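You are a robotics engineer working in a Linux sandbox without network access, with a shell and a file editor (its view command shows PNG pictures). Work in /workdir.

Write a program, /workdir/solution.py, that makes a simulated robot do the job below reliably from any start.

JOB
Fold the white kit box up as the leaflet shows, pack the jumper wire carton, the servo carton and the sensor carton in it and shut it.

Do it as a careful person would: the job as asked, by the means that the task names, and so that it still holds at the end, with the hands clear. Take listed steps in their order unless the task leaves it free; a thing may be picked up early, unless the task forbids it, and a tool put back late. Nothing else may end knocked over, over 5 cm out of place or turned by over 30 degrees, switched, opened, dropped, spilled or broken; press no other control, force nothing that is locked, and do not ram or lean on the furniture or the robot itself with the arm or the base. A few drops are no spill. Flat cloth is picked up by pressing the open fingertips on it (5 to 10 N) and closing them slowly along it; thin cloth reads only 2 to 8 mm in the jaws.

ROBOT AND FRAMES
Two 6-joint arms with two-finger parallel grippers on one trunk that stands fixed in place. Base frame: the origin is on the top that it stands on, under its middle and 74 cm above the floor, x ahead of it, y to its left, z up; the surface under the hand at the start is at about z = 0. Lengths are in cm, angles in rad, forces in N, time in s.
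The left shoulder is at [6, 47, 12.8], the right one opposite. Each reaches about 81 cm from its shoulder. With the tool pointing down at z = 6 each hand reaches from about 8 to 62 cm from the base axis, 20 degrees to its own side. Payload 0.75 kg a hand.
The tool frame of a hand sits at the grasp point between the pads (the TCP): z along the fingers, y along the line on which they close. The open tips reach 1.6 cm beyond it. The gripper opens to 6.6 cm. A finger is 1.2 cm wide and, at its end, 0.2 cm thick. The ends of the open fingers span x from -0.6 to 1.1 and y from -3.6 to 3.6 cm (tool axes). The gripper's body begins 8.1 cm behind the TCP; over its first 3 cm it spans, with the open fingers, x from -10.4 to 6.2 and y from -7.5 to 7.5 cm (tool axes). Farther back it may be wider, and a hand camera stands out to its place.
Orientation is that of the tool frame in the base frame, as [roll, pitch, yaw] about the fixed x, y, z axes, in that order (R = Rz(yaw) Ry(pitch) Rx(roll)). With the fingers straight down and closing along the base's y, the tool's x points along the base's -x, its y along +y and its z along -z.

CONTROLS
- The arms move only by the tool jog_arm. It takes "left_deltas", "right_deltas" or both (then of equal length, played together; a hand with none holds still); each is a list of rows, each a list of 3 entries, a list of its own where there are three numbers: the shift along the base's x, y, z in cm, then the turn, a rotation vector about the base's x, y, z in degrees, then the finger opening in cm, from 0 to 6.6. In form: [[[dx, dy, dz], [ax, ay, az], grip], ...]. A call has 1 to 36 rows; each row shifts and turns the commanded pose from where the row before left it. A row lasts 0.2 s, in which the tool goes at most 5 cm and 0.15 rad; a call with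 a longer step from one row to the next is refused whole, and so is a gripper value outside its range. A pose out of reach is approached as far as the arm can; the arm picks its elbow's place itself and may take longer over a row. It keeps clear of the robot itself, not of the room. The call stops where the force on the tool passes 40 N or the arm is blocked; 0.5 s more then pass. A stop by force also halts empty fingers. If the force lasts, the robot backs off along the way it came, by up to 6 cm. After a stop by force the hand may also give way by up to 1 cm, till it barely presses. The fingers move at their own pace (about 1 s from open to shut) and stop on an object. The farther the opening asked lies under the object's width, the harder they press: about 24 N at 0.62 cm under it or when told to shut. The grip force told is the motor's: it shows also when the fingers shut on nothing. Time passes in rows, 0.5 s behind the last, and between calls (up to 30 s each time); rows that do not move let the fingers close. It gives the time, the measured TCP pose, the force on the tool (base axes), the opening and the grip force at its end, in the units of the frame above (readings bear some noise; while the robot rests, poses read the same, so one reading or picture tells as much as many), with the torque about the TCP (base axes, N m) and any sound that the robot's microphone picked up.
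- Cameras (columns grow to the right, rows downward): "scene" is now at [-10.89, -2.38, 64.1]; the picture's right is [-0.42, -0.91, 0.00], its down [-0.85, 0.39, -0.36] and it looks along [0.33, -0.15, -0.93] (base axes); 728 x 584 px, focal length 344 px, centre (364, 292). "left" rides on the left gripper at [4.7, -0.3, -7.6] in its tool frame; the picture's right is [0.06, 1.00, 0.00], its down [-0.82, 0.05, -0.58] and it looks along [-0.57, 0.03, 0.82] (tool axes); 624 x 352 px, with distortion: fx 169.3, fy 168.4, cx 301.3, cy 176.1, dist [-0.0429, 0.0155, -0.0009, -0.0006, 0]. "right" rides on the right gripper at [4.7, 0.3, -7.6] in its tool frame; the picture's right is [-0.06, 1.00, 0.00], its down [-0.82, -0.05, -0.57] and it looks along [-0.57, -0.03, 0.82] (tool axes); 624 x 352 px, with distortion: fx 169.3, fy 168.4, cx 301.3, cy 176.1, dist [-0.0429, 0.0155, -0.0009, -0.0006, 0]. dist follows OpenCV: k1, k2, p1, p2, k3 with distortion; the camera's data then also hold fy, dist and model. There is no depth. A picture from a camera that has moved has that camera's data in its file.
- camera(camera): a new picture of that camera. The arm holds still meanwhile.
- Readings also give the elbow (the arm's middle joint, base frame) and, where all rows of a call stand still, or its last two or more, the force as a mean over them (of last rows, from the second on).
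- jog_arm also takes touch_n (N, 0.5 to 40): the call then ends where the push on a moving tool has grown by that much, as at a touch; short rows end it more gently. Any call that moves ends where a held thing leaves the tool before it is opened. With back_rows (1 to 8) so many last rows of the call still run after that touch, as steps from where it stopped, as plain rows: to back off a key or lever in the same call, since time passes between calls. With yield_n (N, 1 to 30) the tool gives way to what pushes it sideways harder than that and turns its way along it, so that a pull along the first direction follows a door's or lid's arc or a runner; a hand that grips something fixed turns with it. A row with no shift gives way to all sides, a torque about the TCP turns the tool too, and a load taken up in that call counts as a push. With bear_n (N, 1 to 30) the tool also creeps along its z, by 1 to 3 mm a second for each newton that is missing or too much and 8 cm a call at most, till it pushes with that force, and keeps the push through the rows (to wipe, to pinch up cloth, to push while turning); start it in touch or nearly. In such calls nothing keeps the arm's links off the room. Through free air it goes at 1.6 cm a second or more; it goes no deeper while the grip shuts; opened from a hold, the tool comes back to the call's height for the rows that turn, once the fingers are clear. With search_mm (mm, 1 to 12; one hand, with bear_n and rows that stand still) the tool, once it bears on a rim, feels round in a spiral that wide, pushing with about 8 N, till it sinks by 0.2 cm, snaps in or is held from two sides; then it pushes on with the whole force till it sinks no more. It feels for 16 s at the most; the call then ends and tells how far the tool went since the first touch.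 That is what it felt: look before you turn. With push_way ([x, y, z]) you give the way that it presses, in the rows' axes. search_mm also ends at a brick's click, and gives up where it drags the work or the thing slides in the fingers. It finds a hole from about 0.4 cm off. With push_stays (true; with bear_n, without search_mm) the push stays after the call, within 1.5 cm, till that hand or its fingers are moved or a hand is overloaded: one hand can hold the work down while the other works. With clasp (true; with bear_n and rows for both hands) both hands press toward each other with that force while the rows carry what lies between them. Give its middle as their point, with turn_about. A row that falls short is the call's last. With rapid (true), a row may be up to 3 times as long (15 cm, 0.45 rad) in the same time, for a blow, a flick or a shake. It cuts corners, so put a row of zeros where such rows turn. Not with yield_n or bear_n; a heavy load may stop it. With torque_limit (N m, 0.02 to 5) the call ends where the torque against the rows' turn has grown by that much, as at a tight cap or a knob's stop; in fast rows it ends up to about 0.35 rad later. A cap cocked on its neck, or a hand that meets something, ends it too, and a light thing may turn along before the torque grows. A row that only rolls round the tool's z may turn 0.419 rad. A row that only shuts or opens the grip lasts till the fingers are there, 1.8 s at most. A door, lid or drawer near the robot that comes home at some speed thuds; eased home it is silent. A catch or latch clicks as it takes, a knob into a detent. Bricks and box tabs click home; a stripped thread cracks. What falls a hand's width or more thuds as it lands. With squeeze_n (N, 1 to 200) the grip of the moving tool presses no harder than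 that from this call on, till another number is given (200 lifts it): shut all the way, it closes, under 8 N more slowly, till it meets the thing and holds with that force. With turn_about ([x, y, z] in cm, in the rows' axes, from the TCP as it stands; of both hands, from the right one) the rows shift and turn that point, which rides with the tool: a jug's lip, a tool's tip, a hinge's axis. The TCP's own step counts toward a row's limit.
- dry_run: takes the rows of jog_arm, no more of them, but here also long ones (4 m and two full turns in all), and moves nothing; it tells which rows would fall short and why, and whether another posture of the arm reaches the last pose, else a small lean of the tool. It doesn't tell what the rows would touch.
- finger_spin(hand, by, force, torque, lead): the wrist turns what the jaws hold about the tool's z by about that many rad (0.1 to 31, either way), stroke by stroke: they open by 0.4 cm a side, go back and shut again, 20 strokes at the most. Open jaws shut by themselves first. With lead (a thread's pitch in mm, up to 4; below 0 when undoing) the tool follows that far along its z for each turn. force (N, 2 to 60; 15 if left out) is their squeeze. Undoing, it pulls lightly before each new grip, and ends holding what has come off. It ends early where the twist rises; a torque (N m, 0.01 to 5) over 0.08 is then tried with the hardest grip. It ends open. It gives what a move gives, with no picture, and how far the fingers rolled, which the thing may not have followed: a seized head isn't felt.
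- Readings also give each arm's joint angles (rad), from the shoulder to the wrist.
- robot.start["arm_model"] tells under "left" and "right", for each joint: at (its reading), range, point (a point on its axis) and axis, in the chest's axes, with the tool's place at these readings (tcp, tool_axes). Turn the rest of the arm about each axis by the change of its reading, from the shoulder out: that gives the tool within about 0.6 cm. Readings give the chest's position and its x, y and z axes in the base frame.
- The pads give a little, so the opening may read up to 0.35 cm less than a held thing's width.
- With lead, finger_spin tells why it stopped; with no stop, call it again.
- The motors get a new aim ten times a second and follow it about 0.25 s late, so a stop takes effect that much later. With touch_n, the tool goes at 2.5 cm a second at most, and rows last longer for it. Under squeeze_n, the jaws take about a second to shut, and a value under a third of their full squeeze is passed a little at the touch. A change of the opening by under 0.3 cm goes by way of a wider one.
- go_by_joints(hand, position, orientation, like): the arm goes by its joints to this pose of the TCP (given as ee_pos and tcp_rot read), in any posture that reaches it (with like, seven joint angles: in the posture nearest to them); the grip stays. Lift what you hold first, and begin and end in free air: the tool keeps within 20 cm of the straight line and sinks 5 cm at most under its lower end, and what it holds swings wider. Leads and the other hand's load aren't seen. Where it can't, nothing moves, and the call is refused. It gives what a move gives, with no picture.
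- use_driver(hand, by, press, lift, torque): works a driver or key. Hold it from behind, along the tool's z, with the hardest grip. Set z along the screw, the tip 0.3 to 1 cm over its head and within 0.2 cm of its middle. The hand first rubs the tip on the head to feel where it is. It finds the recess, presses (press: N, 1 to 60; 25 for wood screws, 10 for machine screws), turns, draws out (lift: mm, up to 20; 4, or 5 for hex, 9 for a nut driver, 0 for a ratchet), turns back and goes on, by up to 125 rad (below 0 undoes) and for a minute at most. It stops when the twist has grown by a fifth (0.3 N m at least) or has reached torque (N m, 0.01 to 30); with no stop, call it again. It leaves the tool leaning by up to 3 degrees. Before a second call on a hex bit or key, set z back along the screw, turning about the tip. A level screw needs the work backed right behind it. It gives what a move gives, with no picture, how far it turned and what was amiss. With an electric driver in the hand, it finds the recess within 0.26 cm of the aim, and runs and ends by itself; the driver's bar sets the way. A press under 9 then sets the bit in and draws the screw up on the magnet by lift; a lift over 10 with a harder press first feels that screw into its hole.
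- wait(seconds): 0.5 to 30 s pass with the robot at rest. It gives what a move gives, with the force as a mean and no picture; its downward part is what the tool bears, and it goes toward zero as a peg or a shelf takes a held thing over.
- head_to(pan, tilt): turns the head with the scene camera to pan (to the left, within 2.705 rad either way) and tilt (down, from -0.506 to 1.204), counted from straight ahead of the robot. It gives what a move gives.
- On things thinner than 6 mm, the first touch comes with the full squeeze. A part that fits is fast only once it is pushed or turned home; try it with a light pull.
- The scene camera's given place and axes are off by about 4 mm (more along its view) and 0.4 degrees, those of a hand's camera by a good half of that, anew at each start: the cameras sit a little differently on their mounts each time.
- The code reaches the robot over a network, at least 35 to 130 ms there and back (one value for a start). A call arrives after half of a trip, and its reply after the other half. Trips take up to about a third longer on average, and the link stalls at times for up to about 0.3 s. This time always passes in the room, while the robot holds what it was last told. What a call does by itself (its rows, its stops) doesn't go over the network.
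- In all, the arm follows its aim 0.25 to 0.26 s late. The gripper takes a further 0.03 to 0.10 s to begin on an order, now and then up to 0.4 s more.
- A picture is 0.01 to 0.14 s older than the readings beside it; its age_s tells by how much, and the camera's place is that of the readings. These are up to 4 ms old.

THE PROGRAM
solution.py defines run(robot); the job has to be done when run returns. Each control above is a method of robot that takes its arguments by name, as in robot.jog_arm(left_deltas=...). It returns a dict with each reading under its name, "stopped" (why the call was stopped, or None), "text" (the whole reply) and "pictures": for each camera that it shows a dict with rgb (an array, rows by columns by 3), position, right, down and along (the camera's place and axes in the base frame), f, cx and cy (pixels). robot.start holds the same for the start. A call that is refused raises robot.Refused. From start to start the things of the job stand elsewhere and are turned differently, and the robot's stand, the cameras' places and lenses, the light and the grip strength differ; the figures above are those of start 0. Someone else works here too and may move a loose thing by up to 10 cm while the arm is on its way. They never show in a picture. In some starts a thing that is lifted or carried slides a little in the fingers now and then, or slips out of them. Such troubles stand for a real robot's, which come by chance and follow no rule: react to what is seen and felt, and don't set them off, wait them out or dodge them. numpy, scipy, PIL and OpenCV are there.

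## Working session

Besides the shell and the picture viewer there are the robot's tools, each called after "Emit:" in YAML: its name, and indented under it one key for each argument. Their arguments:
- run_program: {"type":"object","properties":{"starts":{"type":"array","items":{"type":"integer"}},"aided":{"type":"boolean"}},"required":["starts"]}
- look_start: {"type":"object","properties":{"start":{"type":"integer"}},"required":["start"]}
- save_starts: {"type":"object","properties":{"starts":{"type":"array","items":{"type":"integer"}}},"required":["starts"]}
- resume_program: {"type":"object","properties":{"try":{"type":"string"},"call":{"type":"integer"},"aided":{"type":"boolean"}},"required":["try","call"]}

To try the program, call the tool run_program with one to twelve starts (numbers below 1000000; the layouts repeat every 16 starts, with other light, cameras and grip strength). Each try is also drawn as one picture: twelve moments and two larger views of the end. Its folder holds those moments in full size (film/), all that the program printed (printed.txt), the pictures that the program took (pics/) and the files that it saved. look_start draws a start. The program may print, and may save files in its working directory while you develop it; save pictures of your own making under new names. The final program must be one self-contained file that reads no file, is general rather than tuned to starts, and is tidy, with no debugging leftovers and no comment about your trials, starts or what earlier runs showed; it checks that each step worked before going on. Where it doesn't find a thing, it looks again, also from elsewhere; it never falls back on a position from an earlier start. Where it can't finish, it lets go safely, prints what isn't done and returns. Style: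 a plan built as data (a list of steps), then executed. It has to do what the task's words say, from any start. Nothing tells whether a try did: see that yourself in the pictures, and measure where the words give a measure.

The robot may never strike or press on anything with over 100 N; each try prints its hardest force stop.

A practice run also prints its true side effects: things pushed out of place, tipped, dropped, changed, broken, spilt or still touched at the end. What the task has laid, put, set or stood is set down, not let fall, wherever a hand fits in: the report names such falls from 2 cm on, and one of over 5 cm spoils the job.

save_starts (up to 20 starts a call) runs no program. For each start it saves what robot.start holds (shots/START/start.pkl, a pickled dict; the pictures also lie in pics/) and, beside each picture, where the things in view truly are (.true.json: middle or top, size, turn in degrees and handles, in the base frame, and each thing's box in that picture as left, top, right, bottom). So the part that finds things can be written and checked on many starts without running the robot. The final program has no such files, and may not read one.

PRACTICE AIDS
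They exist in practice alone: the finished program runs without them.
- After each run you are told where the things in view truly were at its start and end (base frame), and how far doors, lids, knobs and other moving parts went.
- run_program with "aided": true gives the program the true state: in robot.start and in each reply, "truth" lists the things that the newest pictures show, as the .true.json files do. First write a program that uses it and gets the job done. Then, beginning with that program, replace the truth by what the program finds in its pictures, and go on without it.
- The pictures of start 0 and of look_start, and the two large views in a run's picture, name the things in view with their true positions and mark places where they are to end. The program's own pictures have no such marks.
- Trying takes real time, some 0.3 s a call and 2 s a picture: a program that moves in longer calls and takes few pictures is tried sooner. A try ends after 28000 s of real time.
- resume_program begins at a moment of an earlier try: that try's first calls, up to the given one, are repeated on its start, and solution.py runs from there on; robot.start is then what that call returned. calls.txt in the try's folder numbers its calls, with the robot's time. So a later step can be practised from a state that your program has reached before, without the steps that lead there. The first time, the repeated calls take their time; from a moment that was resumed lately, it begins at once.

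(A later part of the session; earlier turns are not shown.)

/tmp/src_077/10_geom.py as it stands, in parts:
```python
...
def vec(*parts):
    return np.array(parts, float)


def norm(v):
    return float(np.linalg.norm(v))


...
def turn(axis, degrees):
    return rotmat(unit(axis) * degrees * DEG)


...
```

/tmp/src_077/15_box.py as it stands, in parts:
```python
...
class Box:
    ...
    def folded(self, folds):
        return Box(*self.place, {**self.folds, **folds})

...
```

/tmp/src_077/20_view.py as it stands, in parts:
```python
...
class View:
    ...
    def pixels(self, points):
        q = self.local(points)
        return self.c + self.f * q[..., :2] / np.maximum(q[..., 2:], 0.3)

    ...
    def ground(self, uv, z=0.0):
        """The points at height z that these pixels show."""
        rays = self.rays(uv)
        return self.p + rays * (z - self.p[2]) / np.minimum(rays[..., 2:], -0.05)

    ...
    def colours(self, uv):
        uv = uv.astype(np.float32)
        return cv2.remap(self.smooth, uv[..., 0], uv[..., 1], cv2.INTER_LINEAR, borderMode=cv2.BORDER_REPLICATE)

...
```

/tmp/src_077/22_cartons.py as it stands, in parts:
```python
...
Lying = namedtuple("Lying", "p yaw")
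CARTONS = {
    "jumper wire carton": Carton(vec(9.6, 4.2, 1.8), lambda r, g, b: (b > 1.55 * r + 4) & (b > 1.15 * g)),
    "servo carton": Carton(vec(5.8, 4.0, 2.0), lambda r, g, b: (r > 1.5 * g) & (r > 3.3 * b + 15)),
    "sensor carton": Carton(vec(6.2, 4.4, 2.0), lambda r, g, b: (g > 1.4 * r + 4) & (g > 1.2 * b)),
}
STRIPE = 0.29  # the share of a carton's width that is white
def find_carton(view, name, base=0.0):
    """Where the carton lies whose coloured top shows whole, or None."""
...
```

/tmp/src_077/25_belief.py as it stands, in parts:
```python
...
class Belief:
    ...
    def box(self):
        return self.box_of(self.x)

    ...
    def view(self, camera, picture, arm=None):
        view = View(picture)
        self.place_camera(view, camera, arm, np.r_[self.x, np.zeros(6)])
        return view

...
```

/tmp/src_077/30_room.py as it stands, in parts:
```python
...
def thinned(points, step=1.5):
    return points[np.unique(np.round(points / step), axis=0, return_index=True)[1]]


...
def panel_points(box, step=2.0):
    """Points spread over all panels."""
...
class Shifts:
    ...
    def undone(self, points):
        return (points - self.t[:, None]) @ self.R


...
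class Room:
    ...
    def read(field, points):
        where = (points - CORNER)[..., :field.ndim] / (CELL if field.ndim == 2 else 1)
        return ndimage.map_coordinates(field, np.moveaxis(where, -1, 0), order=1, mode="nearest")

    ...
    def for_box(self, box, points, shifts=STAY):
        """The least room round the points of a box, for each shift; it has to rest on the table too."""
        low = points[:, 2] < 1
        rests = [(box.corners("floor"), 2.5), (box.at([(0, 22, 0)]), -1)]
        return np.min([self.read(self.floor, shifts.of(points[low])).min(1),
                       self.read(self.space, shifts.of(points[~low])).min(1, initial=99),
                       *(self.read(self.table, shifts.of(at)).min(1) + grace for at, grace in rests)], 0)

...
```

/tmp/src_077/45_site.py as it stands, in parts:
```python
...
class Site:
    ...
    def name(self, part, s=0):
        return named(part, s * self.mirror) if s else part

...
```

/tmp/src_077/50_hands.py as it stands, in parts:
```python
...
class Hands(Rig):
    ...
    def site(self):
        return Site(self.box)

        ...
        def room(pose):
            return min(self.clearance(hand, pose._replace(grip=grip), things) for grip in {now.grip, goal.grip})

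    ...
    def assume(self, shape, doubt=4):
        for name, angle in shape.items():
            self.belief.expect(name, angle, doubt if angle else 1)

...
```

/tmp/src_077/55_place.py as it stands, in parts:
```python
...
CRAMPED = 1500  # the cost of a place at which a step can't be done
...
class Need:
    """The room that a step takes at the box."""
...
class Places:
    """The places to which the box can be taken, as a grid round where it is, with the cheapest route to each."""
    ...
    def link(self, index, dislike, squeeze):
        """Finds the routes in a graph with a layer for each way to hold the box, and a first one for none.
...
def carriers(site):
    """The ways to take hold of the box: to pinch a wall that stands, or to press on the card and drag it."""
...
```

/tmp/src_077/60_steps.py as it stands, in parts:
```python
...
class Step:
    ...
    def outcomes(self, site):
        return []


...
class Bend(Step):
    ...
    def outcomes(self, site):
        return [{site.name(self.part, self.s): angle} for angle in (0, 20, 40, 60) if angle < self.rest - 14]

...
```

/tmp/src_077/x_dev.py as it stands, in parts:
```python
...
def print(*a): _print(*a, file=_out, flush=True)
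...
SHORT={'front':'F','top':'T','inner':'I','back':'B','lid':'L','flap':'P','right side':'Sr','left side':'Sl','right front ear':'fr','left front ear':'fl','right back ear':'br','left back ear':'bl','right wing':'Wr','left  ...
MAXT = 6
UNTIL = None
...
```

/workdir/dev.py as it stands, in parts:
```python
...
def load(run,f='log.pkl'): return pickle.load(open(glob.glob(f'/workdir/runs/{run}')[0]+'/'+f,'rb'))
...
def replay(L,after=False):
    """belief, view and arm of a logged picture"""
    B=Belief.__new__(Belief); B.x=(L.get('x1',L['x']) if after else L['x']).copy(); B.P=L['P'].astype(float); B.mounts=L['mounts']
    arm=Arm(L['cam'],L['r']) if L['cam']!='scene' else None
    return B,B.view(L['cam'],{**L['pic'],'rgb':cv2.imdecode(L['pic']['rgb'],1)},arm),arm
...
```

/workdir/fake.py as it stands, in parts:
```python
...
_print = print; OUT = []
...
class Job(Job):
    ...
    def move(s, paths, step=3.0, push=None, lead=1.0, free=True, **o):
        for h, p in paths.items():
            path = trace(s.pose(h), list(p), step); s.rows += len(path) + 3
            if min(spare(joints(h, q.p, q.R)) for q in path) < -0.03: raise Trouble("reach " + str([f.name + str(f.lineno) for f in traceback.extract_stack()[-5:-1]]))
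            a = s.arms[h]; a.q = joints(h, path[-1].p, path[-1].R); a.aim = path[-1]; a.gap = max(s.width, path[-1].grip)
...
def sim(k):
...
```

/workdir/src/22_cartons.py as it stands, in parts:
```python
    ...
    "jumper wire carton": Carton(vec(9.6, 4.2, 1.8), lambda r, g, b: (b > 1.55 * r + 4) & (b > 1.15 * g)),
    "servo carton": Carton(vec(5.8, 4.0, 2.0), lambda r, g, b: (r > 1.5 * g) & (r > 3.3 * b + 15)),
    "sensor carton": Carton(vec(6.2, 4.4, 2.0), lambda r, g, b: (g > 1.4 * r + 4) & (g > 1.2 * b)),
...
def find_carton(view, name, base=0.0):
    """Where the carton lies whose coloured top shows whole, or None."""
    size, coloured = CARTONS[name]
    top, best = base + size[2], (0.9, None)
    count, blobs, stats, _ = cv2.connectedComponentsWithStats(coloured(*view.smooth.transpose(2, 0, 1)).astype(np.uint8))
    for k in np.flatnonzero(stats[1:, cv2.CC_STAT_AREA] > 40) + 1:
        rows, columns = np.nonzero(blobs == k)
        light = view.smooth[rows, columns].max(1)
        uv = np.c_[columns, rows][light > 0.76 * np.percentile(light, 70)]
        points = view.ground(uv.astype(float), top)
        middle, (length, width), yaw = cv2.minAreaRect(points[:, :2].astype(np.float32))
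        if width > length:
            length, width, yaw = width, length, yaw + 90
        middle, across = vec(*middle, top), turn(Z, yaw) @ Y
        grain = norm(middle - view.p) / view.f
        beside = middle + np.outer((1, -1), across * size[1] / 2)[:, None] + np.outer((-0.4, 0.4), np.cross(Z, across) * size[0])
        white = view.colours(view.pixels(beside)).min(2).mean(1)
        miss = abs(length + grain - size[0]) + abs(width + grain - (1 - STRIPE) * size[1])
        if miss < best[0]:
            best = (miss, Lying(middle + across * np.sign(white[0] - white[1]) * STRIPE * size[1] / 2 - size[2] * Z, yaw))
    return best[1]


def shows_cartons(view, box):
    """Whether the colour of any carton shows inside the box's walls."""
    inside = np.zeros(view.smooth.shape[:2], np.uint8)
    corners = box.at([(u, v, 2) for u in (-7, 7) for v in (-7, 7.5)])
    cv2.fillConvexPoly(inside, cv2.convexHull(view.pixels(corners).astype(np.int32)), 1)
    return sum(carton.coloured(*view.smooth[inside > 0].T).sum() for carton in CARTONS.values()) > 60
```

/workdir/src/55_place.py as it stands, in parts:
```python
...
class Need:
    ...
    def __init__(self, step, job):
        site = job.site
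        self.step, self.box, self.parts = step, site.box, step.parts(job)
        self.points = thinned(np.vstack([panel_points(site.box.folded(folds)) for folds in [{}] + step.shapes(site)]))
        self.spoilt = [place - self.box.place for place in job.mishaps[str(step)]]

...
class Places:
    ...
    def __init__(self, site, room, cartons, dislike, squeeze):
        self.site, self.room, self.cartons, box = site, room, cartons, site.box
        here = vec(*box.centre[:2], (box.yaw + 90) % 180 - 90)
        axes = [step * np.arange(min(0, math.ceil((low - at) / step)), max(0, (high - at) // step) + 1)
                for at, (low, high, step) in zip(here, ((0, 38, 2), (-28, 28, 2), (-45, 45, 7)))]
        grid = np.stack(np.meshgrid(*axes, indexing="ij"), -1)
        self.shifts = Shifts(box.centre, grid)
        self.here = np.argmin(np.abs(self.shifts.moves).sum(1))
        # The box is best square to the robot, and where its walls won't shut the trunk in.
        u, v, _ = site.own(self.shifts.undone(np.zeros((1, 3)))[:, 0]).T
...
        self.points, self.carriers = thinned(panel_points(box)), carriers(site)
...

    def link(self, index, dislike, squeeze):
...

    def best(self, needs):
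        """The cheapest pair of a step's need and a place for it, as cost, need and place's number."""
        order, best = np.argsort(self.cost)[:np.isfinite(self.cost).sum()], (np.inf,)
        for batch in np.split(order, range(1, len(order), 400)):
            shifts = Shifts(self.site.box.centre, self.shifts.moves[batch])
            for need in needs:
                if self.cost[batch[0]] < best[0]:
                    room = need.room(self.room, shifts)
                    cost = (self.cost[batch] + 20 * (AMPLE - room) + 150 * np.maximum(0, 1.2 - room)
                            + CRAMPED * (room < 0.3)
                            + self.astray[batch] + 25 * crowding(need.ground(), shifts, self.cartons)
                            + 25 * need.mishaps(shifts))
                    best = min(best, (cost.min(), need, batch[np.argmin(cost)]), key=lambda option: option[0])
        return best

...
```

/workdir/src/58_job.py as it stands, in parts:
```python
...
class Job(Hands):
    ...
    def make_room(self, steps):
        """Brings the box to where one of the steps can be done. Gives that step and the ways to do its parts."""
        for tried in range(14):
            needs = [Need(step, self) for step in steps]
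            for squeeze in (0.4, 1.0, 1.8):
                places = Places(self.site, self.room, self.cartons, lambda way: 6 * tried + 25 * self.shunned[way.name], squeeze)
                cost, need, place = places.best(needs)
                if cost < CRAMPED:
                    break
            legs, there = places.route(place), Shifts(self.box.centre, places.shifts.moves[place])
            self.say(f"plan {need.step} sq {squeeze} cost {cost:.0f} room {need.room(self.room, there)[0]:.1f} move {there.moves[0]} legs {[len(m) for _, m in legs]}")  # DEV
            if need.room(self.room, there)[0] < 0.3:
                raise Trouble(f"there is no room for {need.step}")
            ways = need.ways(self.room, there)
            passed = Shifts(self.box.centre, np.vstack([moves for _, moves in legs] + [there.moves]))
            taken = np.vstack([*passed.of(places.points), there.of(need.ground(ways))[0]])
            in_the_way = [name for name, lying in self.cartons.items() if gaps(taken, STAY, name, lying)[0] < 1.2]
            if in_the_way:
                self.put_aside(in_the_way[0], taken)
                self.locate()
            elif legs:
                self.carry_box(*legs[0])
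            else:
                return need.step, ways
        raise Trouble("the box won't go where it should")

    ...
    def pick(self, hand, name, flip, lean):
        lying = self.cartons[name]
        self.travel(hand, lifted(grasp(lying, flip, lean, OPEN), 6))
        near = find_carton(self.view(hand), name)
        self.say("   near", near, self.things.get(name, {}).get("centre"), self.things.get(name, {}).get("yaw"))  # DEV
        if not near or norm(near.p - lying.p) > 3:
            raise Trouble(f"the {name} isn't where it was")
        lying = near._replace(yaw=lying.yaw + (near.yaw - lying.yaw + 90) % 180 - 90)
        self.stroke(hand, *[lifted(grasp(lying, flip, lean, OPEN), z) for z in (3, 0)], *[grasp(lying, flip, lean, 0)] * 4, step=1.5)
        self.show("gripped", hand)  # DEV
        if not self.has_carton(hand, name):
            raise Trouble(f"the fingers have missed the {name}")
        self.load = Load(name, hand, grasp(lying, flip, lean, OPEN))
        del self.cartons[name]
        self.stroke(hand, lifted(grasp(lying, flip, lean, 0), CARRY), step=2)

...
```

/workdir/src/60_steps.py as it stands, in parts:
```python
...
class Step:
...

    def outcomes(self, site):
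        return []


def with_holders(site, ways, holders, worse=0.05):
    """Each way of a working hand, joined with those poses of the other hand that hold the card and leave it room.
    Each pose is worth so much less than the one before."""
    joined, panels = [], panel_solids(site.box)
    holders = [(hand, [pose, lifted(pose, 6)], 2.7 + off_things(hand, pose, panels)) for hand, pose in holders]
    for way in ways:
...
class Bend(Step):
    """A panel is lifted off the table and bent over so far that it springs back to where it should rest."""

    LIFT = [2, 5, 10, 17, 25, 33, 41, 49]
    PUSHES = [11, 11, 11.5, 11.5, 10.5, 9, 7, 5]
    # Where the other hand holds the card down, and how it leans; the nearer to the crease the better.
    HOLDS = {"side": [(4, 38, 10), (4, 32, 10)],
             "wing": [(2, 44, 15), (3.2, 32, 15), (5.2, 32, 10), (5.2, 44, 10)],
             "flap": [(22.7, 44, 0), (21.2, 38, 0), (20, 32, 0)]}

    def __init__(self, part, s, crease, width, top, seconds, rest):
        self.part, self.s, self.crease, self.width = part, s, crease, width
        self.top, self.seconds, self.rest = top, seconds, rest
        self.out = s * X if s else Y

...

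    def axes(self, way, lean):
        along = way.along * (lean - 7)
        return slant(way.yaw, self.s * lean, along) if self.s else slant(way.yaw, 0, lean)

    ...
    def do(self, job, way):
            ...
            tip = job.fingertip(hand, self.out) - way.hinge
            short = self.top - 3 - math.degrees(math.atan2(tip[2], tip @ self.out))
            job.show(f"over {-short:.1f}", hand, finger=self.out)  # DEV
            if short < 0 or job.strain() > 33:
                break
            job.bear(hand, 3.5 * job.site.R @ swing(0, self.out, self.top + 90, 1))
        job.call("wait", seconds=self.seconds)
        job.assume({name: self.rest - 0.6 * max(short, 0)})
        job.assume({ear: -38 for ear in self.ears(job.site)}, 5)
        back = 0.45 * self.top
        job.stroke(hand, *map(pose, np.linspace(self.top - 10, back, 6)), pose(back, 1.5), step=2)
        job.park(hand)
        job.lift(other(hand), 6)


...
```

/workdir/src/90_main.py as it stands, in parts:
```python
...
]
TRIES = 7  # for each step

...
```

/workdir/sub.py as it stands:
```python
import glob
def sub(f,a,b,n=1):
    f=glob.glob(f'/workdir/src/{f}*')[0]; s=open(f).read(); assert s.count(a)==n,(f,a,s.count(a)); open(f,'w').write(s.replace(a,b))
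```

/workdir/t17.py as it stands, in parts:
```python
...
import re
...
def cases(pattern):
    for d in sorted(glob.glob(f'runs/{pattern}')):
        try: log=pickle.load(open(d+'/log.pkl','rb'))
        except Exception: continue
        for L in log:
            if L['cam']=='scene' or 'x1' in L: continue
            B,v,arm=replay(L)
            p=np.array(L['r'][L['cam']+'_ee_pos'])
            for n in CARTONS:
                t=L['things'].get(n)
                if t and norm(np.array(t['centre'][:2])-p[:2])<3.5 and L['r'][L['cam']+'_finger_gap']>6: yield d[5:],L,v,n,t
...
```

```bash
cd /workdir && cat > t18.py <<'EOF'
__name__='lib'
exec(open('t17.py').read())
def detail(view,name,base=0):
    size, coloured = CARTONS[name]; top=base+size[2]; out=[]
    count, blobs, stats, _ = cv2.connectedComponentsWithStats(coloured(*view.smooth.transpose(2, 0, 1)).astype(np.uint8))
    for k in np.flatnonzero(stats[1:, cv2.CC_STAT_AREA] > 400) + 1:
        rows, columns = np.nonzero(blobs == k); light = view.smooth[rows, columns].max(1)
        for th in (0.86,0.76,0.6):
            uv = np.c_[columns, rows][light > th * np.percentile(light, 70)]
            points = view.ground(uv.astype(float), top)
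            middle, (length, width), yaw = cv2.minAreaRect(points[:, :2].astype(np.float32))
            if width > length: length, width = width, length
            out.append((length-size[0],width-(1-STRIPE)*size[1]))
    return np.array(out)
D=[]
for run,L,v,n,t in cases('07[347]*'):
    d=detail(v,n)
    if find_carton(v,n) is None: print(run,L['n'],n,d.round(2).tolist(), v.p[2].round(1))
    else: D.append(d[:3])
print(np.mean(D,0),np.std(D,0))
EOF
python3 t18.py
```

```text
073_start35 288 servo carton [[-2.14, -0.29], [-2.08, -0.27], [-2.01, -0.27]] 15.8
073_start41 658 sensor carton [[-0.91, 0.33], [0.48, 0.37], [0.77, 0.38]] 16.3
074_start51 303 servo carton [[-1.29, -0.36], [-0.91, -0.32], [-0.33, -0.32]] 16.0
074_start58 358 sensor carton [[-0.14, -0.01], [-0.0, 0.86], [0.39, 1.02]] 13.6
077_start73 145 jumper wire carton [[-2.06, -0.03], [-1.3, -0.03], [-0.11, -0.02]] 15.7
077_start73 496 sensor carton [[-1.7, -0.02], [-1.6, 0.02], [-0.08, 0.02]] 15.9
077_start73 501 sensor carton [[-1.63, -0.01], [-1.6, 0.02], [-0.1, 0.04]] 15.8
[[-0.3  -0.14]
 [-0.12 -0.1 ]
 [-0.01  0.03]] [[0.39 0.11]
 [0.12 0.13]
 [0.14 0.32]]
```

```bash
cd /workdir && sed -n '/^class Room/,$p' src/30_room.py; sed -n '/    def move/,/    def bear/p' src/40_rig.py; grep -n -B12 -A6 'Trouble with the flap' runs/077_start75/out.txt | cut -c1-170
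```

```text
class Room:
    """How far each place lies from what must not be touched, and from the table's edge."""

    def __init__(self, table, heights):
        self.table, self.floor = depth(table), -depth(heights > 0)
        space = GROUND[::2, ::2, None] + np.outer(np.arange(48), Z)
        self.space = ndimage.distance_transform_edt(space[..., 2] >= heights[::2, ::2, None]) - 0.5
        for middle, radius in TRUNK:
            self.space = np.minimum(self.space, np.linalg.norm(space - middle, axis=3) - radius)
        for hand in HANDS:
            across = np.linalg.norm((space - shoulder(hand))[..., :2], axis=3)
            for radius, height in SHOULDER:
                self.space = np.minimum(self.space, np.maximum(across - radius, space[..., 2] - height))

    @staticmethod
    def read(field, points):
        where = (points - CORNER)[..., :field.ndim] / (CELL if field.ndim == 2 else 1)
        return ndimage.map_coordinates(field, np.moveaxis(where, -1, 0), order=1, mode="nearest")

    def for_hand(self, hand, poses, shifts=STAY):
        """The least room round the hand on its way through the poses, for each shift. A joint near its end, or one
        that has to go the long way round, counts as want of room."""
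        least = np.full(len(shifts.t), 99.0)
        arms = [posture(hand, shifts.R @ pose.p + shifts.t, shifts.R @ pose.R) for pose in poses]
        for (q, _, _), (before, _, _) in zip(arms, arms[:1] + arms):
            least = np.min([least, 1 + 20 * spare(q), 4 * q[:, 2] - 1.7, 20 * (math.pi - np.abs(q - before).max(1))], 0)
        for pose, (_, elbow, wrist) in zip(poses, arms):
            alive, points = least > 0, gripper(pose).points
            rooms = [least[alive], self.read(self.space, shifts.of(points, alive)).min(1, initial=99),
                     self.read(self.space, np.linspace(wrist[alive], elbow[alive], 8)).min(0) - ARM]
            if points[:, 2].min() < 0.5:
                rooms.append(self.read(self.table, shifts.of(points[points[:, 2] < 0.5], alive)).min(1))
            least[alive] = np.min(rooms, 0)
        return least

    def for_box(self, box, points, shifts=STAY):
        """The least room round the points of a box, for each shift; it has to rest on the table too."""
        low = points[:, 2] < 1
        rests = [(box.corners("floor"), 2.5), (box.at([(0, 22, 0)]), -1)]
        return np.min([self.read(self.floor, shifts.of(points[low])).min(1),
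                       self.read(self.space, shifts.of(points[~low])).min(1, initial=99),
                       *(self.read(self.table, shifts.of(at)).min(1) + grace for at, grace in rests)], 0)

    def evidence(self, view):
        """For each pixel that has the bare table behind it, 1 if it shows card and -1 if it shows the table."""
        ground = view.ground(np.stack(np.meshgrid(*map(np.arange, view.size)), -1))
        bare = (self.read(self.table, ground) > 0.7) & (self.read(self.floor, ground) > 1)
        return view.card_or_wood(view.smooth) * (bare & (np.linalg.norm(ground - view.p, axis=2) < 3 * view.p[2] + 5))


def carton_solid(name, lying):
    size = CARTONS[name].size
    return solid(lying.p, turn(Z, lying.yaw), [[-size / 2 * (1, 1, 0), size / 2 * (1, 1, 2)]])
    def move(self, paths, step=3.0, push=None, lead=1.0, free=True, **options):
        """Takes each hand through its poses, so many cm a row, with the tips pushing as told for that hand."""
        plans = {}
        for hand, arm in self.arms.items():
            path = trace(self.pose(hand), list(paths.get(hand, [])), step)
            if path and min(spare(joints(hand, pose.p, pose.R)) for pose in path) < -0.03:
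                raise Trouble(f"the {hand} hand can't reach where it has to go")
            plans[hand] = arm.plan(path, self.belief.errors(hand), (push or {}).get(hand, np.zeros(3)), lead)
        count, first = max(map(len, plans.values())), 0
        while first < count:
            rows, last = {hand: [] for hand in HANDS}, min(count, first + 34)
            for k in range(first, first + 36):
                wanted = {hand: plan[min(k, last - 1, len(plan) - 1)] for hand, plan in plans.items()}
                if k >= last and all(norm(wanted[h].p - self.arms[h].aim.p) < 1e-3 for h in HANDS):
                    break
                for hand, arm in self.arms.items():
                    rows[hand].append(arm.row(wanted[hand]))
            moving = {hand + "_deltas": rows[hand] for hand in HANDS if hand in paths or np.any(rows[hand][0][0])}
            cut = self.jog(**moving, **options)
            first = min(first + cut - 1, count - 1) if cut else last
        for hand in paths:
            if free and not self.arms[hand].push.any():
                self.arms[hand].learn()

    def jog(self, **arguments):
        """Plays rows. If card that springs out of the fingers cuts them short, gives the number of that row."""
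        reply = self.call("jog_arm", **arguments)
        stopped = reply["stopped"]
        for hand, arm in self.arms.items():
            arm.known &= f"{hand} hand out of reach" not in reply["text"]
        if not stopped:
            return 0
        for arm in self.arms.values():
            arm.stopped()
        if "left the tool" in stopped and not self.load:
            return int(re.search(r"\d+", stopped).group())
        for arm in self.arms.values():
            arm.way, arm.push = np.zeros(6), np.zeros(3)
        raise Trouble(f"a move was stopped ({stopped})")

    def anchor(self, hand):
        """Sets the arm's command outright, in free air, so that it is known."""
        arm = self.arms[hand]
        p, R = arm.command(arm.q, np.zeros(6), np.zeros(3))[:2]
        self.call("go_by_joints", hand=hand, position=p.tolist(),
                  orientation=Rotation.from_matrix(R).as_euler("xyz").tolist())
        arm.aim, arm.way, arm.known = Pose(p, R, arm.aim.grip), np.zeros(6), True
        arm.lost(0.04, 0.05)

    def bear(self, hand, extra):
275-#396 1079s over 2.6 (21.6,6.1,180.0,t0) Wr=163  |r [-5.76 23.3   1.25] F=[-1 -1  7] g=2.19
276-   find 0.70 [ 21.2   6.2 179.4] 
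277-   leads [ 0.   -0.89 -0.86 -0.79 -0.46]
278-   look#402 s 337/466 bad=0.05 d=[-0.3  0.2 -0.1] err(0.09,-0.00,0.3) T+3
279-#402 1119s located (21.3,6.4,179.0,t0) Wr=100 
280-plan the flap sq 0.4 cost 0 room 2.5 move [0. 0. 0.] legs []
281-== the flap worth=2.5 hinge=[ 0.   30.04  0.15] yaw=180 lean=26 hand=right
282-   look#404 l 40/125 bad=0.01 d=[0. 0. 0.] err(0.09,0.02,0.3) T+3
283-   look#410 r 47/132 bad=0.00 d=[-0.1 -0.1  0. ] err(0.02,0.06,0.4) T+3
284-   touch [-0.    0.59 -0.17]
285-#412 1135s pressed (21.3,6.3,179.0,t0)   |r [-0.18 34.2  -0.04] F=[-4 20 11] g=6.61 |l [-0.03 22.58  0.63] F=[ 0 -7 19] g=0.01
286-   ! 1143.9 ['stopped in row 14 (right hand): the force on the tool passed its limit at 44 N (the readings are from after th']
287:Trouble with the flap: a move was stopped (stopped in row 14 (right hand): the force on the tool passed its limit at 44 N (the readings are from after the stop); the 
288-#416 1144s trouble (21.3,6.8,180.0,t0) P=11  |l [ 0.09 22.5   0.7 ] F=[-1 -1  0] g=0.01 |r [ 0.02 31.36  3.33] F=[ 4 -4  0] g=3.85
289-   find 0.68 [ 21.3   6.9 179.4] 
290-   leads [ 0.    0.   -0.17 -0.12]
291-   look#425 s 324/466 bad=0.05 d=[0.  0.5 0.3] err(0.07,0.04,-0.4) P-11
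292-#425 1160s located (21.3,6.8,180.0,t0)  
293-plan the flap sq 0.4 cost 25 room 2.5 move [0. 0. 0.] legs []
```

```bash
cd /workdir && mkdir -p bak/c7 && cp src/* bak/c7/ && cat > ed7.py <<'EOF'
from sub import sub
sub('55', '''        self.spoilt = [place''', '''        self.bulky = step.bulk(site) and site.box.folded(step.bulk(site))
        self.spoilt = [place''')
sub('55', '''        self.points, self.carriers = thinned(panel_points(box)), carriers(site)
        self.link(np.arange(len(u)).reshape(grid.shape[:3]), dislike, squeeze)
''', '''        self.points, self.carriers, self.shape = thinned(panel_points(box)), carriers(site), grid.shape[:3]
        self.link(np.arange(len(u)).reshape(self.shape), dislike, squeeze)
''')
sub('55', '''    def best(self, needs):''', '''    def pockets(self, box):
        """The places from which a box of that shape can't get out to the widest free stretch."""
        if not box:
            return np.zeros(len(self.cost), bool)
        free = self.room.for_box(box, thinned(panel_points(box)), self.shifts) > 0.3
        labels = ndimage.label(free.reshape(self.shape), np.ones((3, 3, 3)))[0].ravel()
        return labels != np.argmax(np.bincount(labels, free))

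    def best(self, needs):''')
sub('55', '''(np.inf,)
        for batch''', '''(np.inf,)
        pockets = {need: self.pockets(need.bulky) for need in needs}
        for batch''')
sub('55', '''                            + CRAMPED * (room < 0.3)
''', '''                            + CRAMPED * (room < 0.3) + CRAMPED / 2 * pockets[need][batch]
''')
sub('60', '''    def outcomes(self, site):
        return []


def with_holders''', '''    def outcomes(self, site):
        return []

    def bulk(self, site):
        """The folds with which the step makes the box harder to move."""
        return {}


def with_holders''')
sub('60', '''    def axes(self, way, lean):''', '''    def bulk(self, site):
        ears = {ear: self.SPLAY for ear in self.ears(site)}
        return ears and {site.name(self.part, self.s): 90, **ears}

    def axes(self, way, lean):''')
sub('60', '''        job.assume({ear: -38 for ear''', '''        job.assume({ear: self.SPLAY for ear''')
sub('60', '''    PUSHES = [11, 11, 11.5, 11.5, 10.5, 9, 7, 5]
''', '''    PUSHES = [11, 11, 11.5, 11.5, 10.5, 9, 7, 5]
    SPLAY = -38  # the table bends a side's ears outward
''')
sub('58', '25 * self.shunned[way.name]', '50 * self.shunned[way.name]')
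sub('90', 'TRIES = 7', 'TRIES = 9')
sub('22', '''    for k in np.flatnonzero(stats[1:, cv2.CC_STAT_AREA] > 40) + 1:
''', '''    for k, shade in itertools.product(np.flatnonzero(stats[1:, cv2.CC_STAT_AREA] > 40) + 1, (0.76, 0.86, 0.6)):
''')
sub('22', 'light > 0.76 * np', 'light > shade * np')
sub('22', '''(1 - STRIPE) * size[1])
''', '''(1 - STRIPE) * size[1]) + abs(shade - 0.76)
''')
sub('22', '''(r > 1.5 * g) & (r > 3.3 * b + 15))''', '''(r > 1.5 * g) & (r > np.minimum(3.3 * b + 15, b + 140)))''')
sub('22', '''def shows_cartons(view, box):''', '''def shows_carton(view, name, lying):
    """Whether the carton's colour shows where it is thought to lie."""
    size, coloured = CARTONS[name]
    top = [(along, across, 1) for along in np.linspace(-0.45, 0.45, 9) for across in np.linspace(-0.45, 0.45, 9)]
    return coloured(*view.colours(view.pixels(lying.p + top * size @ turn(Z, lying.yaw).T)).T).mean() > 0.45


def shows_cartons(view, box):''')
sub('58', '''        near = find_carton(self.view(hand), name)
''', '''        view = self.view(hand)
        near = find_carton(view, name) or shows_carton(view, name, lying) and lying
''')
EOF
python3 ed7.py && python3 t17.py '07[347]*' && cat > t19.py <<'EOF'
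__name__='lib'
exec(open('t17.py').read())
# scene pictures: carton finder against truth
E=[];miss=0;false=0;N=0
for d in sorted(glob.glob('runs/07[47]*')):
    for L in pickle.load(open(d+'/log.pkl','rb')):
        if L['cam']!='scene' or L['n']%3: continue
        B,v,_=replay(L)
        for n in CARTONS:
            t=L['things'].get(n); f=find_carton(v,n); N+=1
            if f is None: miss+=1
            elif t:
                e=[*(f.p[:2]-t['centre'][:2]),(f.yaw-t['yaw']+90)%180-90]
                if norm(e[:2])>1.5: false+=1; print(d,L['n'],n,np.round(e,1))
                else: E.append(e)
E=np.array(E); print(N,miss,false,E.mean(0),E.std(0),np.abs(E-E.mean(0)).max(0))
ok=[shows_carton(v,n,Lying(vec(*t['centre'][:2],0),t['yaw'])) for _,L,v,n,t in cases('077*')]; print(np.mean(ok))
EOF
python3 t19.py | tail; (time SEED=0 OMP_NUM_THREADS=1 python3 fake.py -v 9 15 | grep -E '^(--|plan|Trouble|Giving|Not|The box|Trace|  File)' | grep -v 'legs \[\]' | cut -c1-130)
```

```text
073_start41 658 sensor carton
149 1 [ 0.2  -0.    0.03] [0.44 0.2  0.51] [1.07 0.8  1.24]
807 43 0 [0.14 0.   0.09] [0.36 0.17 0.9 ] [0.93 0.67 4.73]
0.8958333333333334
-- 9: 14 moves 2 asides 895s cpu 82s plan the far side sq 0.4 cost 153 room 0.9 move [2. 0. 0.] legs [2]
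plan the near side sq 0.4 cost 89 room 1.1 move [  4.   2. -21.] legs [5]
plan the near back ear sq 0.4 cost 155 room 1.0 move [-4.  2. 21.] legs [5]
plan the far back ear sq 0.4 cost 180 room 0.6 move [  6.   2. -21.] legs [5]
plan the far front ear sq 1.0 cost 1260 room 1.3 move [  2. -22.   7.] legs [15, 3]
plan the near front ear sq 1.0 cost 1285 room 1.3 move [  2. -24.  14.] legs [14, 5]
plan the far front ear sq 1.0 cost 1295 room 1.2 move [  2. -24.  14.] legs [14, 5]
plan the far front ear sq 0.4 cost 235 room 1.3 move [ 2. -6. -7.] legs [2, 3]
plan the far front ear sq 0.4 cost 142 room 1.2 move [ 0. -4. -7.] legs [3]
plan the near front ear sq 0.4 cost 98 room 1.2 move [0. 0. 7.] legs [2]
plan the inner wall sq 0.4 cost 109 room 1.2 move [-2.  2.  0.] legs [2]
plan the jumper wire carton sq 0.4 cost 91 room 1.2 move [0. 2. 0.] legs [2]
plan the far wing sq 0.4 cost 126 room 1.0 move [ 0. -2.  0.] legs [2]
plan the near wing sq 0.4 cost 142 room 1.3 move [  2.  -6. -14.] legs [4]
plan the flap sq 0.4 cost 102 room 1.3 move [ 0. -4. -7.] legs [3]
plan the lid sq 0.4 cost 187 room 1.0 move [ 6. -8. 21.] legs [6]
The box is folded, packed and shut.
-- 15: 9 moves 3 asides 831s cpu 76s plan the far side sq 0.4 cost 425 room 2.3 move [  4. -30.  21.] legs [10, 7]
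plan the far side sq 0.4 cost 358 room 2.3 move [  4. -30.  21.] legs [10, 7]
plan the far side sq 0.4 cost 271 room 2.2 move [  4. -30.  21.] legs [10, 7]
plan the far side sq 0.4 cost 159 room 2.2 move [  4. -30.  21.] legs [10, 8]
plan the far side sq 0.4 cost 89 room 2.3 move [  0. -12.  21.] legs [8]
plan the far back ear sq 0.4 cost 51 room 2.0 move [ 4.  0. 14.] legs [3]
plan the near back ear sq 0.4 cost 71 room 2.1 move [16. -4. 14.] legs [9]
plan the front wall sq 0.4 cost 48 room 2.3 move [ -8.   4. -21.] legs [5]
plan the far wing sq 0.4 cost 43 room 2.1 move [ -6.  -8. -21.] legs [5]
plan the near wing sq 0.4 cost 47 room 2.5 move [18. -8. -7.] legs [10]
plan the flap sq 0.4 cost 37 room 2.3 move [-4.  0. 14.] legs [3]
plan the lid sq 0.4 cost 62 room 1.6 move [-2. 10.  7.] legs [6]
The box is folded, packed and shut.
real	1m23.032s
user	2m31.037s
sys	0m5.888s
```

```bash
cd /workdir && cat > t20.py <<'EOF'
import sys
sys.argv=['x']; __name__='lib'
exec(open('fake.py').read())
_att=attempt
def attempt(job,steps):
    if len(steps)==1 and 'side' in str(steps[0]): raise RuntimeError('x')
    _att(job,steps)
sim(9)
job=A
_print(job.box.place, job.box.folds)
P=Places(job.site,job.room,job.cartons,lambda w:0,0.4); need=Need(undone(job)[0][0],job); _print(need.step)
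pl=P.shifts.moves+job.box.place
ok=np.isfinite(P.cost)
r=need.room(job.room,P.shifts); free=job.room.for_box(job.box,P.points,P.shifts); trap=P.astray>=300
fb=job.room.for_box(need.bulky,thinned(panel_points(need.bulky)),P.shifts)
xs,ys=np.unique(pl[:,0]),np.unique(pl[:,1])
for name,val in (('room',np.where(trap,-9,r)),('bulky',np.where(trap,-9,fb)),('cost',-P.cost/100)):
    _print(name,'y=',ys[6::1].round())
    for x in xs[1:10][::-1]: _print('%3.0f'%x,' '.join('%4.1f'%max(-9,val[(pl[:,0]==x)&(pl[:,1]==y)].max()) for y in ys[6::1]))
for th in (0.3,0.6,0.9,1.2,1.5):
    lab=ndimage.label((fb>th).reshape(P.shape),np.ones((3,3,3)))[0].ravel(); c=np.bincount(lab,fb>th); _print(th,c, [pl[lab==k].mean(0) for k in range(1,len(c))])
EOF
SEED=0 python3 t20.py
```

```text
[ 8.1 18.3 21.8] {'front': np.float64(0.0), 'top': np.float64(0.0), 'inner': np.float64(0.0), 'back': np.float64(0.0), 'lid': np.float64(0.0), 'flap': np.float64(0.0), 'right side': np.float64(93.0), 'right front ear': np.float64(-38.0), 'right back ear': np.float64(-38.0), 'right wing': np.float64(0.0), 'left side': np.float64(0.0), 'left front ear': np.float64(0.0), 'left back ear': np.float64(0.0), 'left wing': np.float64(0.0)}
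the near side
room y= [-16. -14. -12. -10.  -8.  -6.  -4.  -2.   0.   2.   4.   6.   8.  10.  12.  14.  16.  18.  20.  22.  24.  26.]
 18  2.5  2.5  2.5  1.1  0.2 -0.4 -0.5 -0.7 -0.6 -0.2 -0.3 -0.7 -0.6 -0.6 -0.6 -0.7 -0.7 -1.2 -1.4 -1.4 -2.4 -3.1
 16  2.5  2.5  2.4  0.9 -0.0 -0.9 -0.9 -0.9 -0.9 -0.8 -0.8 -0.6 -0.6 -0.3 -0.1 -0.3 -0.3 -0.7 -0.5 -0.4 -1.5 -3.1
 14  2.5  2.5  2.5  1.1  0.3 -0.4 -0.9 -1.5 -1.5 -1.1 -1.3 -1.3 -1.0 -0.5 -0.6 -0.7 -0.0  0.3  0.5  0.6 -0.7 -2.8
 12  2.5  2.5  2.5  1.8  0.9  0.3 -1.1 -1.2 -2.5 -1.2 -1.3 -1.1 -1.1 -1.0 -0.7 -0.7 -0.3  0.2  1.1  0.9 -0.6 -2.8
 10  2.5  2.5  2.5  2.4  1.9 -9.0 -9.0 -9.0 -9.0 -9.0 -9.0 -9.0 -1.5 -1.0 -0.9 -1.1 -0.4 -0.1  0.5  0.4 -0.3 -2.6
  8  2.5  2.5  2.4  2.4 -9.0 -9.0 -9.0 -9.0 -9.0 -9.0 -9.0 -9.0 -9.0 -1.2 -1.2 -1.1 -0.9 -0.4 -0.0 -0.6  0.2 -1.5
  6  2.5  2.4  2.4 -9.0 -9.0 -9.0 -9.0 -9.0 -9.0 -9.0 -9.0 -9.0 -9.0 -9.0 -1.2 -1.2 -1.1 -0.9 -0.4 -2.9 -0.1 -0.8
  4  2.4  2.4  2.4 -9.0 -9.0 -9.0 -9.0 -9.0 -9.0 -9.0 -9.0 -9.0 -9.0 -9.0 -9.0 -2.1 -1.2 -1.1 -3.1 -1.1 -2.3 -0.0
  2  2.3  1.8 -9.0 -9.0 -9.0 -9.0 -9.0 -9.0 -9.0 -9.0 -9.0 -9.0 -9.0 -9.0 -9.0 -9.0 -1.2 -1.5 -1.0 -0.9 -1.8 -1.3
bulky y= [-16. -14. -12. -10.  -8.  -6.  -4.  -2.   0.   2.   4.   6.   8.  10.  12.  14.  16.  18.  20.  22.  24.  26.]
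 18  6.9  7.5  5.7  3.7  1.7 -0.2 -0.3  0.3 -0.3 -0.8 -1.3 -1.6 -1.5 -1.8 -2.1 -2.8 -2.8 -3.9 -4.3 -4.2 -4.0 -3.9
 16  5.7  7.4  5.8  3.9  2.0  0.1 -0.1  0.7  1.2  0.8  0.4  0.4  0.2 -0.1 -1.2 -1.6 -2.0 -2.7 -2.3 -2.3 -2.1 -2.3
 14  4.6  6.4  6.2  4.3  2.4  0.4 -0.4 -0.4 -0.3 -0.2  0.3  0.9  1.2 -0.1 -1.4 -2.1 -1.0 -0.8 -0.5 -0.3 -0.3 -1.1
 12  4.1  5.6  6.5  4.5  2.6  0.6 -1.9 -2.1 -2.3 -2.0 -1.5 -0.7 -0.0 -0.1 -0.8 -1.9 -2.0 -0.1  1.2  1.7  1.6  0.4
 10  4.3  5.3  5.8  4.8  2.9 -9.0 -9.0 -9.0 -9.0 -9.0 -9.0 -9.0 -1.6 -1.2 -0.8 -0.7 -0.7 -0.7  0.5  2.3  2.3  2.3
  8  4.9  5.6  5.3  4.1 -9.0 -9.0 -9.0 -9.0 -9.0 -9.0 -9.0 -9.0 -9.0 -1.5 -0.6 -0.0 -0.0  0.0 -0.4  1.3  2.5  3.0
  6  5.8  5.6  4.7 -9.0 -9.0 -9.0 -9.0 -9.0 -9.0 -9.0 -9.0 -9.0 -9.0 -9.0 -1.5 -0.2  0.3  0.2 -1.2  0.2  1.4  4.0
  4  6.7  5.3  4.1 -9.0 -9.0 -9.0 -9.0 -9.0 -9.0 -9.0 -9.0 -9.0 -9.0 -9.0 -9.0 -1.8 -1.6 -1.8 -1.7 -1.0 -2.6  4.2
  2  6.4  5.3 -9.0 -9.0 -9.0 -9.0 -9.0 -9.0 -9.0 -9.0 -9.0 -9.0 -9.0 -9.0 -9.0 -9.0 -3.2 -3.7 -2.8 -2.1 -3.6  3.8
cost y= [-16. -14. -12. -10.  -8.  -6.  -4.  -2.   0.   2.   4.   6.   8.  10.  12.  14.  16.  18.  20.  22.  24.  26.]
 18 -2.4 -2.3 -2.2 -2.0 -2.2 -2.0 -2.0 -2.2 -2.8 -9.0 -9.0 -9.0 -9.0 -9.0 -9.0 -9.0 -9.0 -9.0 -9.0 -9.0 -9.0 -9.0
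 16 -2.2 -2.2 -1.9 -1.7 -1.7 -1.8 -1.5 -1.4 -1.5 -1.5 -2.1 -2.0 -1.8 -2.1 -9.0 -9.0 -9.0 -9.0 -9.0 -9.0 -9.0 -9.0
 14 -2.1 -2.0 -1.8 -1.6 -1.4 -1.3 -1.2 -1.1 -1.0 -1.0 -0.9 -0.9 -0.8 -0.7 -0.6 -1.6 -9.0 -9.0 -9.0 -1.6 -1.6 -1.5
 12 -2.1 -1.9 -1.8 -1.5 -1.3 -1.2 -1.0 -0.9 -0.8 -0.7 -0.6 -0.5 -0.4 -0.3 -0.3 -0.4 -0.5 -0.5 -0.5 -0.4 -0.4 -0.3
 10 -2.1 -1.9 -1.7 -1.5 -1.3 -1.2 -1.0 -0.9 -0.8 -0.7 -0.6 -0.5 -0.4 -0.4 -0.3 -0.3 -0.3 -0.3 -0.3 -0.3 -0.3 -0.3
  8 -2.0 -1.8 -1.6 -1.5 -1.3 -1.2 -1.0 -0.9 -0.8 -0.7 -0.6 -0.5 -0.4 -0.4 -0.3 -0.3 -0.2 -0.0 -0.2 -0.3 -0.3 -0.3
  6 -2.1 -1.8 -1.6 -1.5 -1.3 -1.2 -1.0 -0.9 -0.8 -0.7 -0.6 -0.5 -0.4 -0.4 -0.3 -0.3 -0.2 -0.2 -0.2 -0.3 -0.3 -0.3
  4 -2.1 -1.8 -1.6 -1.5 -1.3 -1.2 -1.1 -0.9 -0.8 -0.7 -0.6 -0.5 -0.5 -0.4 -0.3 -0.3 -0.3 -0.2 -0.3 -0.3 -0.3 -0.3
  2 -2.1 -1.9 -1.7 -1.5 -1.4 -1.2 -1.1 -0.9 -0.8 -0.7 -0.6 -0.5 -0.5 -0.4 -0.3 -0.3 -0.3 -0.3 -0.3 -0.3 -0.3 -0.3
0.3 [  0. 999.  13.] [array([ 7. , -5.1, 10.3]), array([15.3,  4. , 13.7])]
0.6 [  0. 929.   4.   5.] [array([ 6.9, -5.1, 10.6]), array([14.1,  7.3, 14.8]), array([16.1,  0.7, 17.6])]
0.9 [  0. 873.   1.   1.] [array([ 6.9, -5.2, 10.7]), array([14.1,  8.3, 14.8]), array([16.1,  0.3, 14.8])]
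1.2 [  0. 801.   1.] [array([ 6.8, -5.3, 11. ]), array([16.1,  0.3, 14.8])]
1.5 [  0. 717.] [array([ 6.5, -5. , 10.7])]
```

```bash
cd /workdir && cat > ed8.py <<'EOF'
from sub import sub
sub('55', '''        self.astray = 0.6 * np.abs(self.shifts.moves[:, 2] + here[2]) + CRAMPED * ((abs(u) < 12) & (v > -25) & (v < 12))
''', '''        self.round_trunk = (abs(u) < 12) & (v > -25) & (v < 12)
        self.astray = 0.6 * np.abs(self.shifts.moves[:, 2] + here[2]) + CRAMPED * self.round_trunk
''')
sub('55', '''self.shifts) > 0.3
        labels''', '''self.shifts) > 0.5
        free &= ~self.round_trunk
        labels''')
EOF
python3 ed8.py; (time SEED=0 OMP_NUM_THREADS=1 python3 fake.py -v 9 8 | grep -E '^(--|plan|Trouble|Giving|Not|The box|Trace|  File)' | grep -v 'legs \[\]' | cut -c1-130)
```

```text
-- 9: 10 moves 2 asides 803s cpu 72s plan the far side sq 0.4 cost 153 room 0.9 move [2. 0. 0.] legs [2]
plan the near side sq 0.4 cost 224 room 2.4 move [  0. -28.  14.] legs [15]
plan the near side sq 0.4 cost 132 room 2.4 move [ -4. -30.  -7.] legs [16]
plan the near side sq 0.4 cost 79 room 2.4 move [ -4. -30.  -7.] legs [16]
plan the near front ear sq 0.4 cost 33 room 2.4 move [  2.  -6. -14.] legs [4]
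plan the far back ear sq 0.4 cost 51 room 2.4 move [ 6.  6. 28.] legs [5]
plan the near back ear sq 0.4 cost 56 room 2.1 move [  6. -12.  -7.] legs [7]
plan the front wall sq 0.4 cost 43 room 2.3 move [0. 6. 0.] legs [4]
plan the far wing sq 0.4 cost 57 room 2.5 move [  2. -10.  14.] legs [6]
plan the near wing sq 0.4 cost 52 room 2.1 move [ 2.  0. -7.] legs [2]
plan the flap sq 0.4 cost 53 room 1.9 move [  2.   2. -14.] legs [4]
plan the lid sq 0.4 cost 162 room 1.4 move [-2. 10.  0.] legs [6]
The box is folded, packed and shut.
-- 8: 10 moves 3 asides 844s cpu 67s plan the far side sq 0.4 cost 133 room 2.5 move [-6. 16. 14.] legs [5, 9]
plan the far side sq 0.4 cost 135 room 2.5 move [-6. 16. 14.] legs [5, 9]
plan the far side sq 0.4 cost 75 room 2.5 move [ 0. 16.  0.] legs [9]
plan the near side sq 0.4 cost 51 room 1.5 move [  4.   0. -21.] legs [4]
plan the near side sq 0.4 cost 46 room 2.2 move [ 4. -2. -7.] legs [3]
plan the far back ear sq 0.4 cost 31 room 2.3 move [-2.  2. 14.] legs [3]
plan the near back ear sq 0.4 cost 57 room 2.1 move [-4.  2. 28.] legs [5]
plan the far front ear sq 0.4 cost 193 room 1.8 move [  6. -18. -28.] legs [11]
plan the near front ear sq 0.4 cost 83 room 1.7 move [ 0. -2.  7.] legs [2]
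plan the near front ear sq 0.4 cost 53 room 2.4 move [ 0. -2.  7.] legs [2]
plan the near wing sq 0.4 cost 32 room 2.5 move [  0.  -8. -14.] legs [5]
plan the lid sq 0.4 cost 47 room 1.8 move [ 2. -8.  0.] legs [5]
The box is folded, packed and shut.
real	1m12.599s
user	2m12.415s
sys	0m5.186s
```

```bash
cd /workdir && sed -i 's/^MAXT = 6/MAXT = 11/' src/x_dev.py && ./mk; (nohup sh -c 'for s in 1 2; do SEED=$s OMP_NUM_THREADS=1 python3 fake.py; done' > fake2.txt 2>&1 &)
```

```text
(no output)
```

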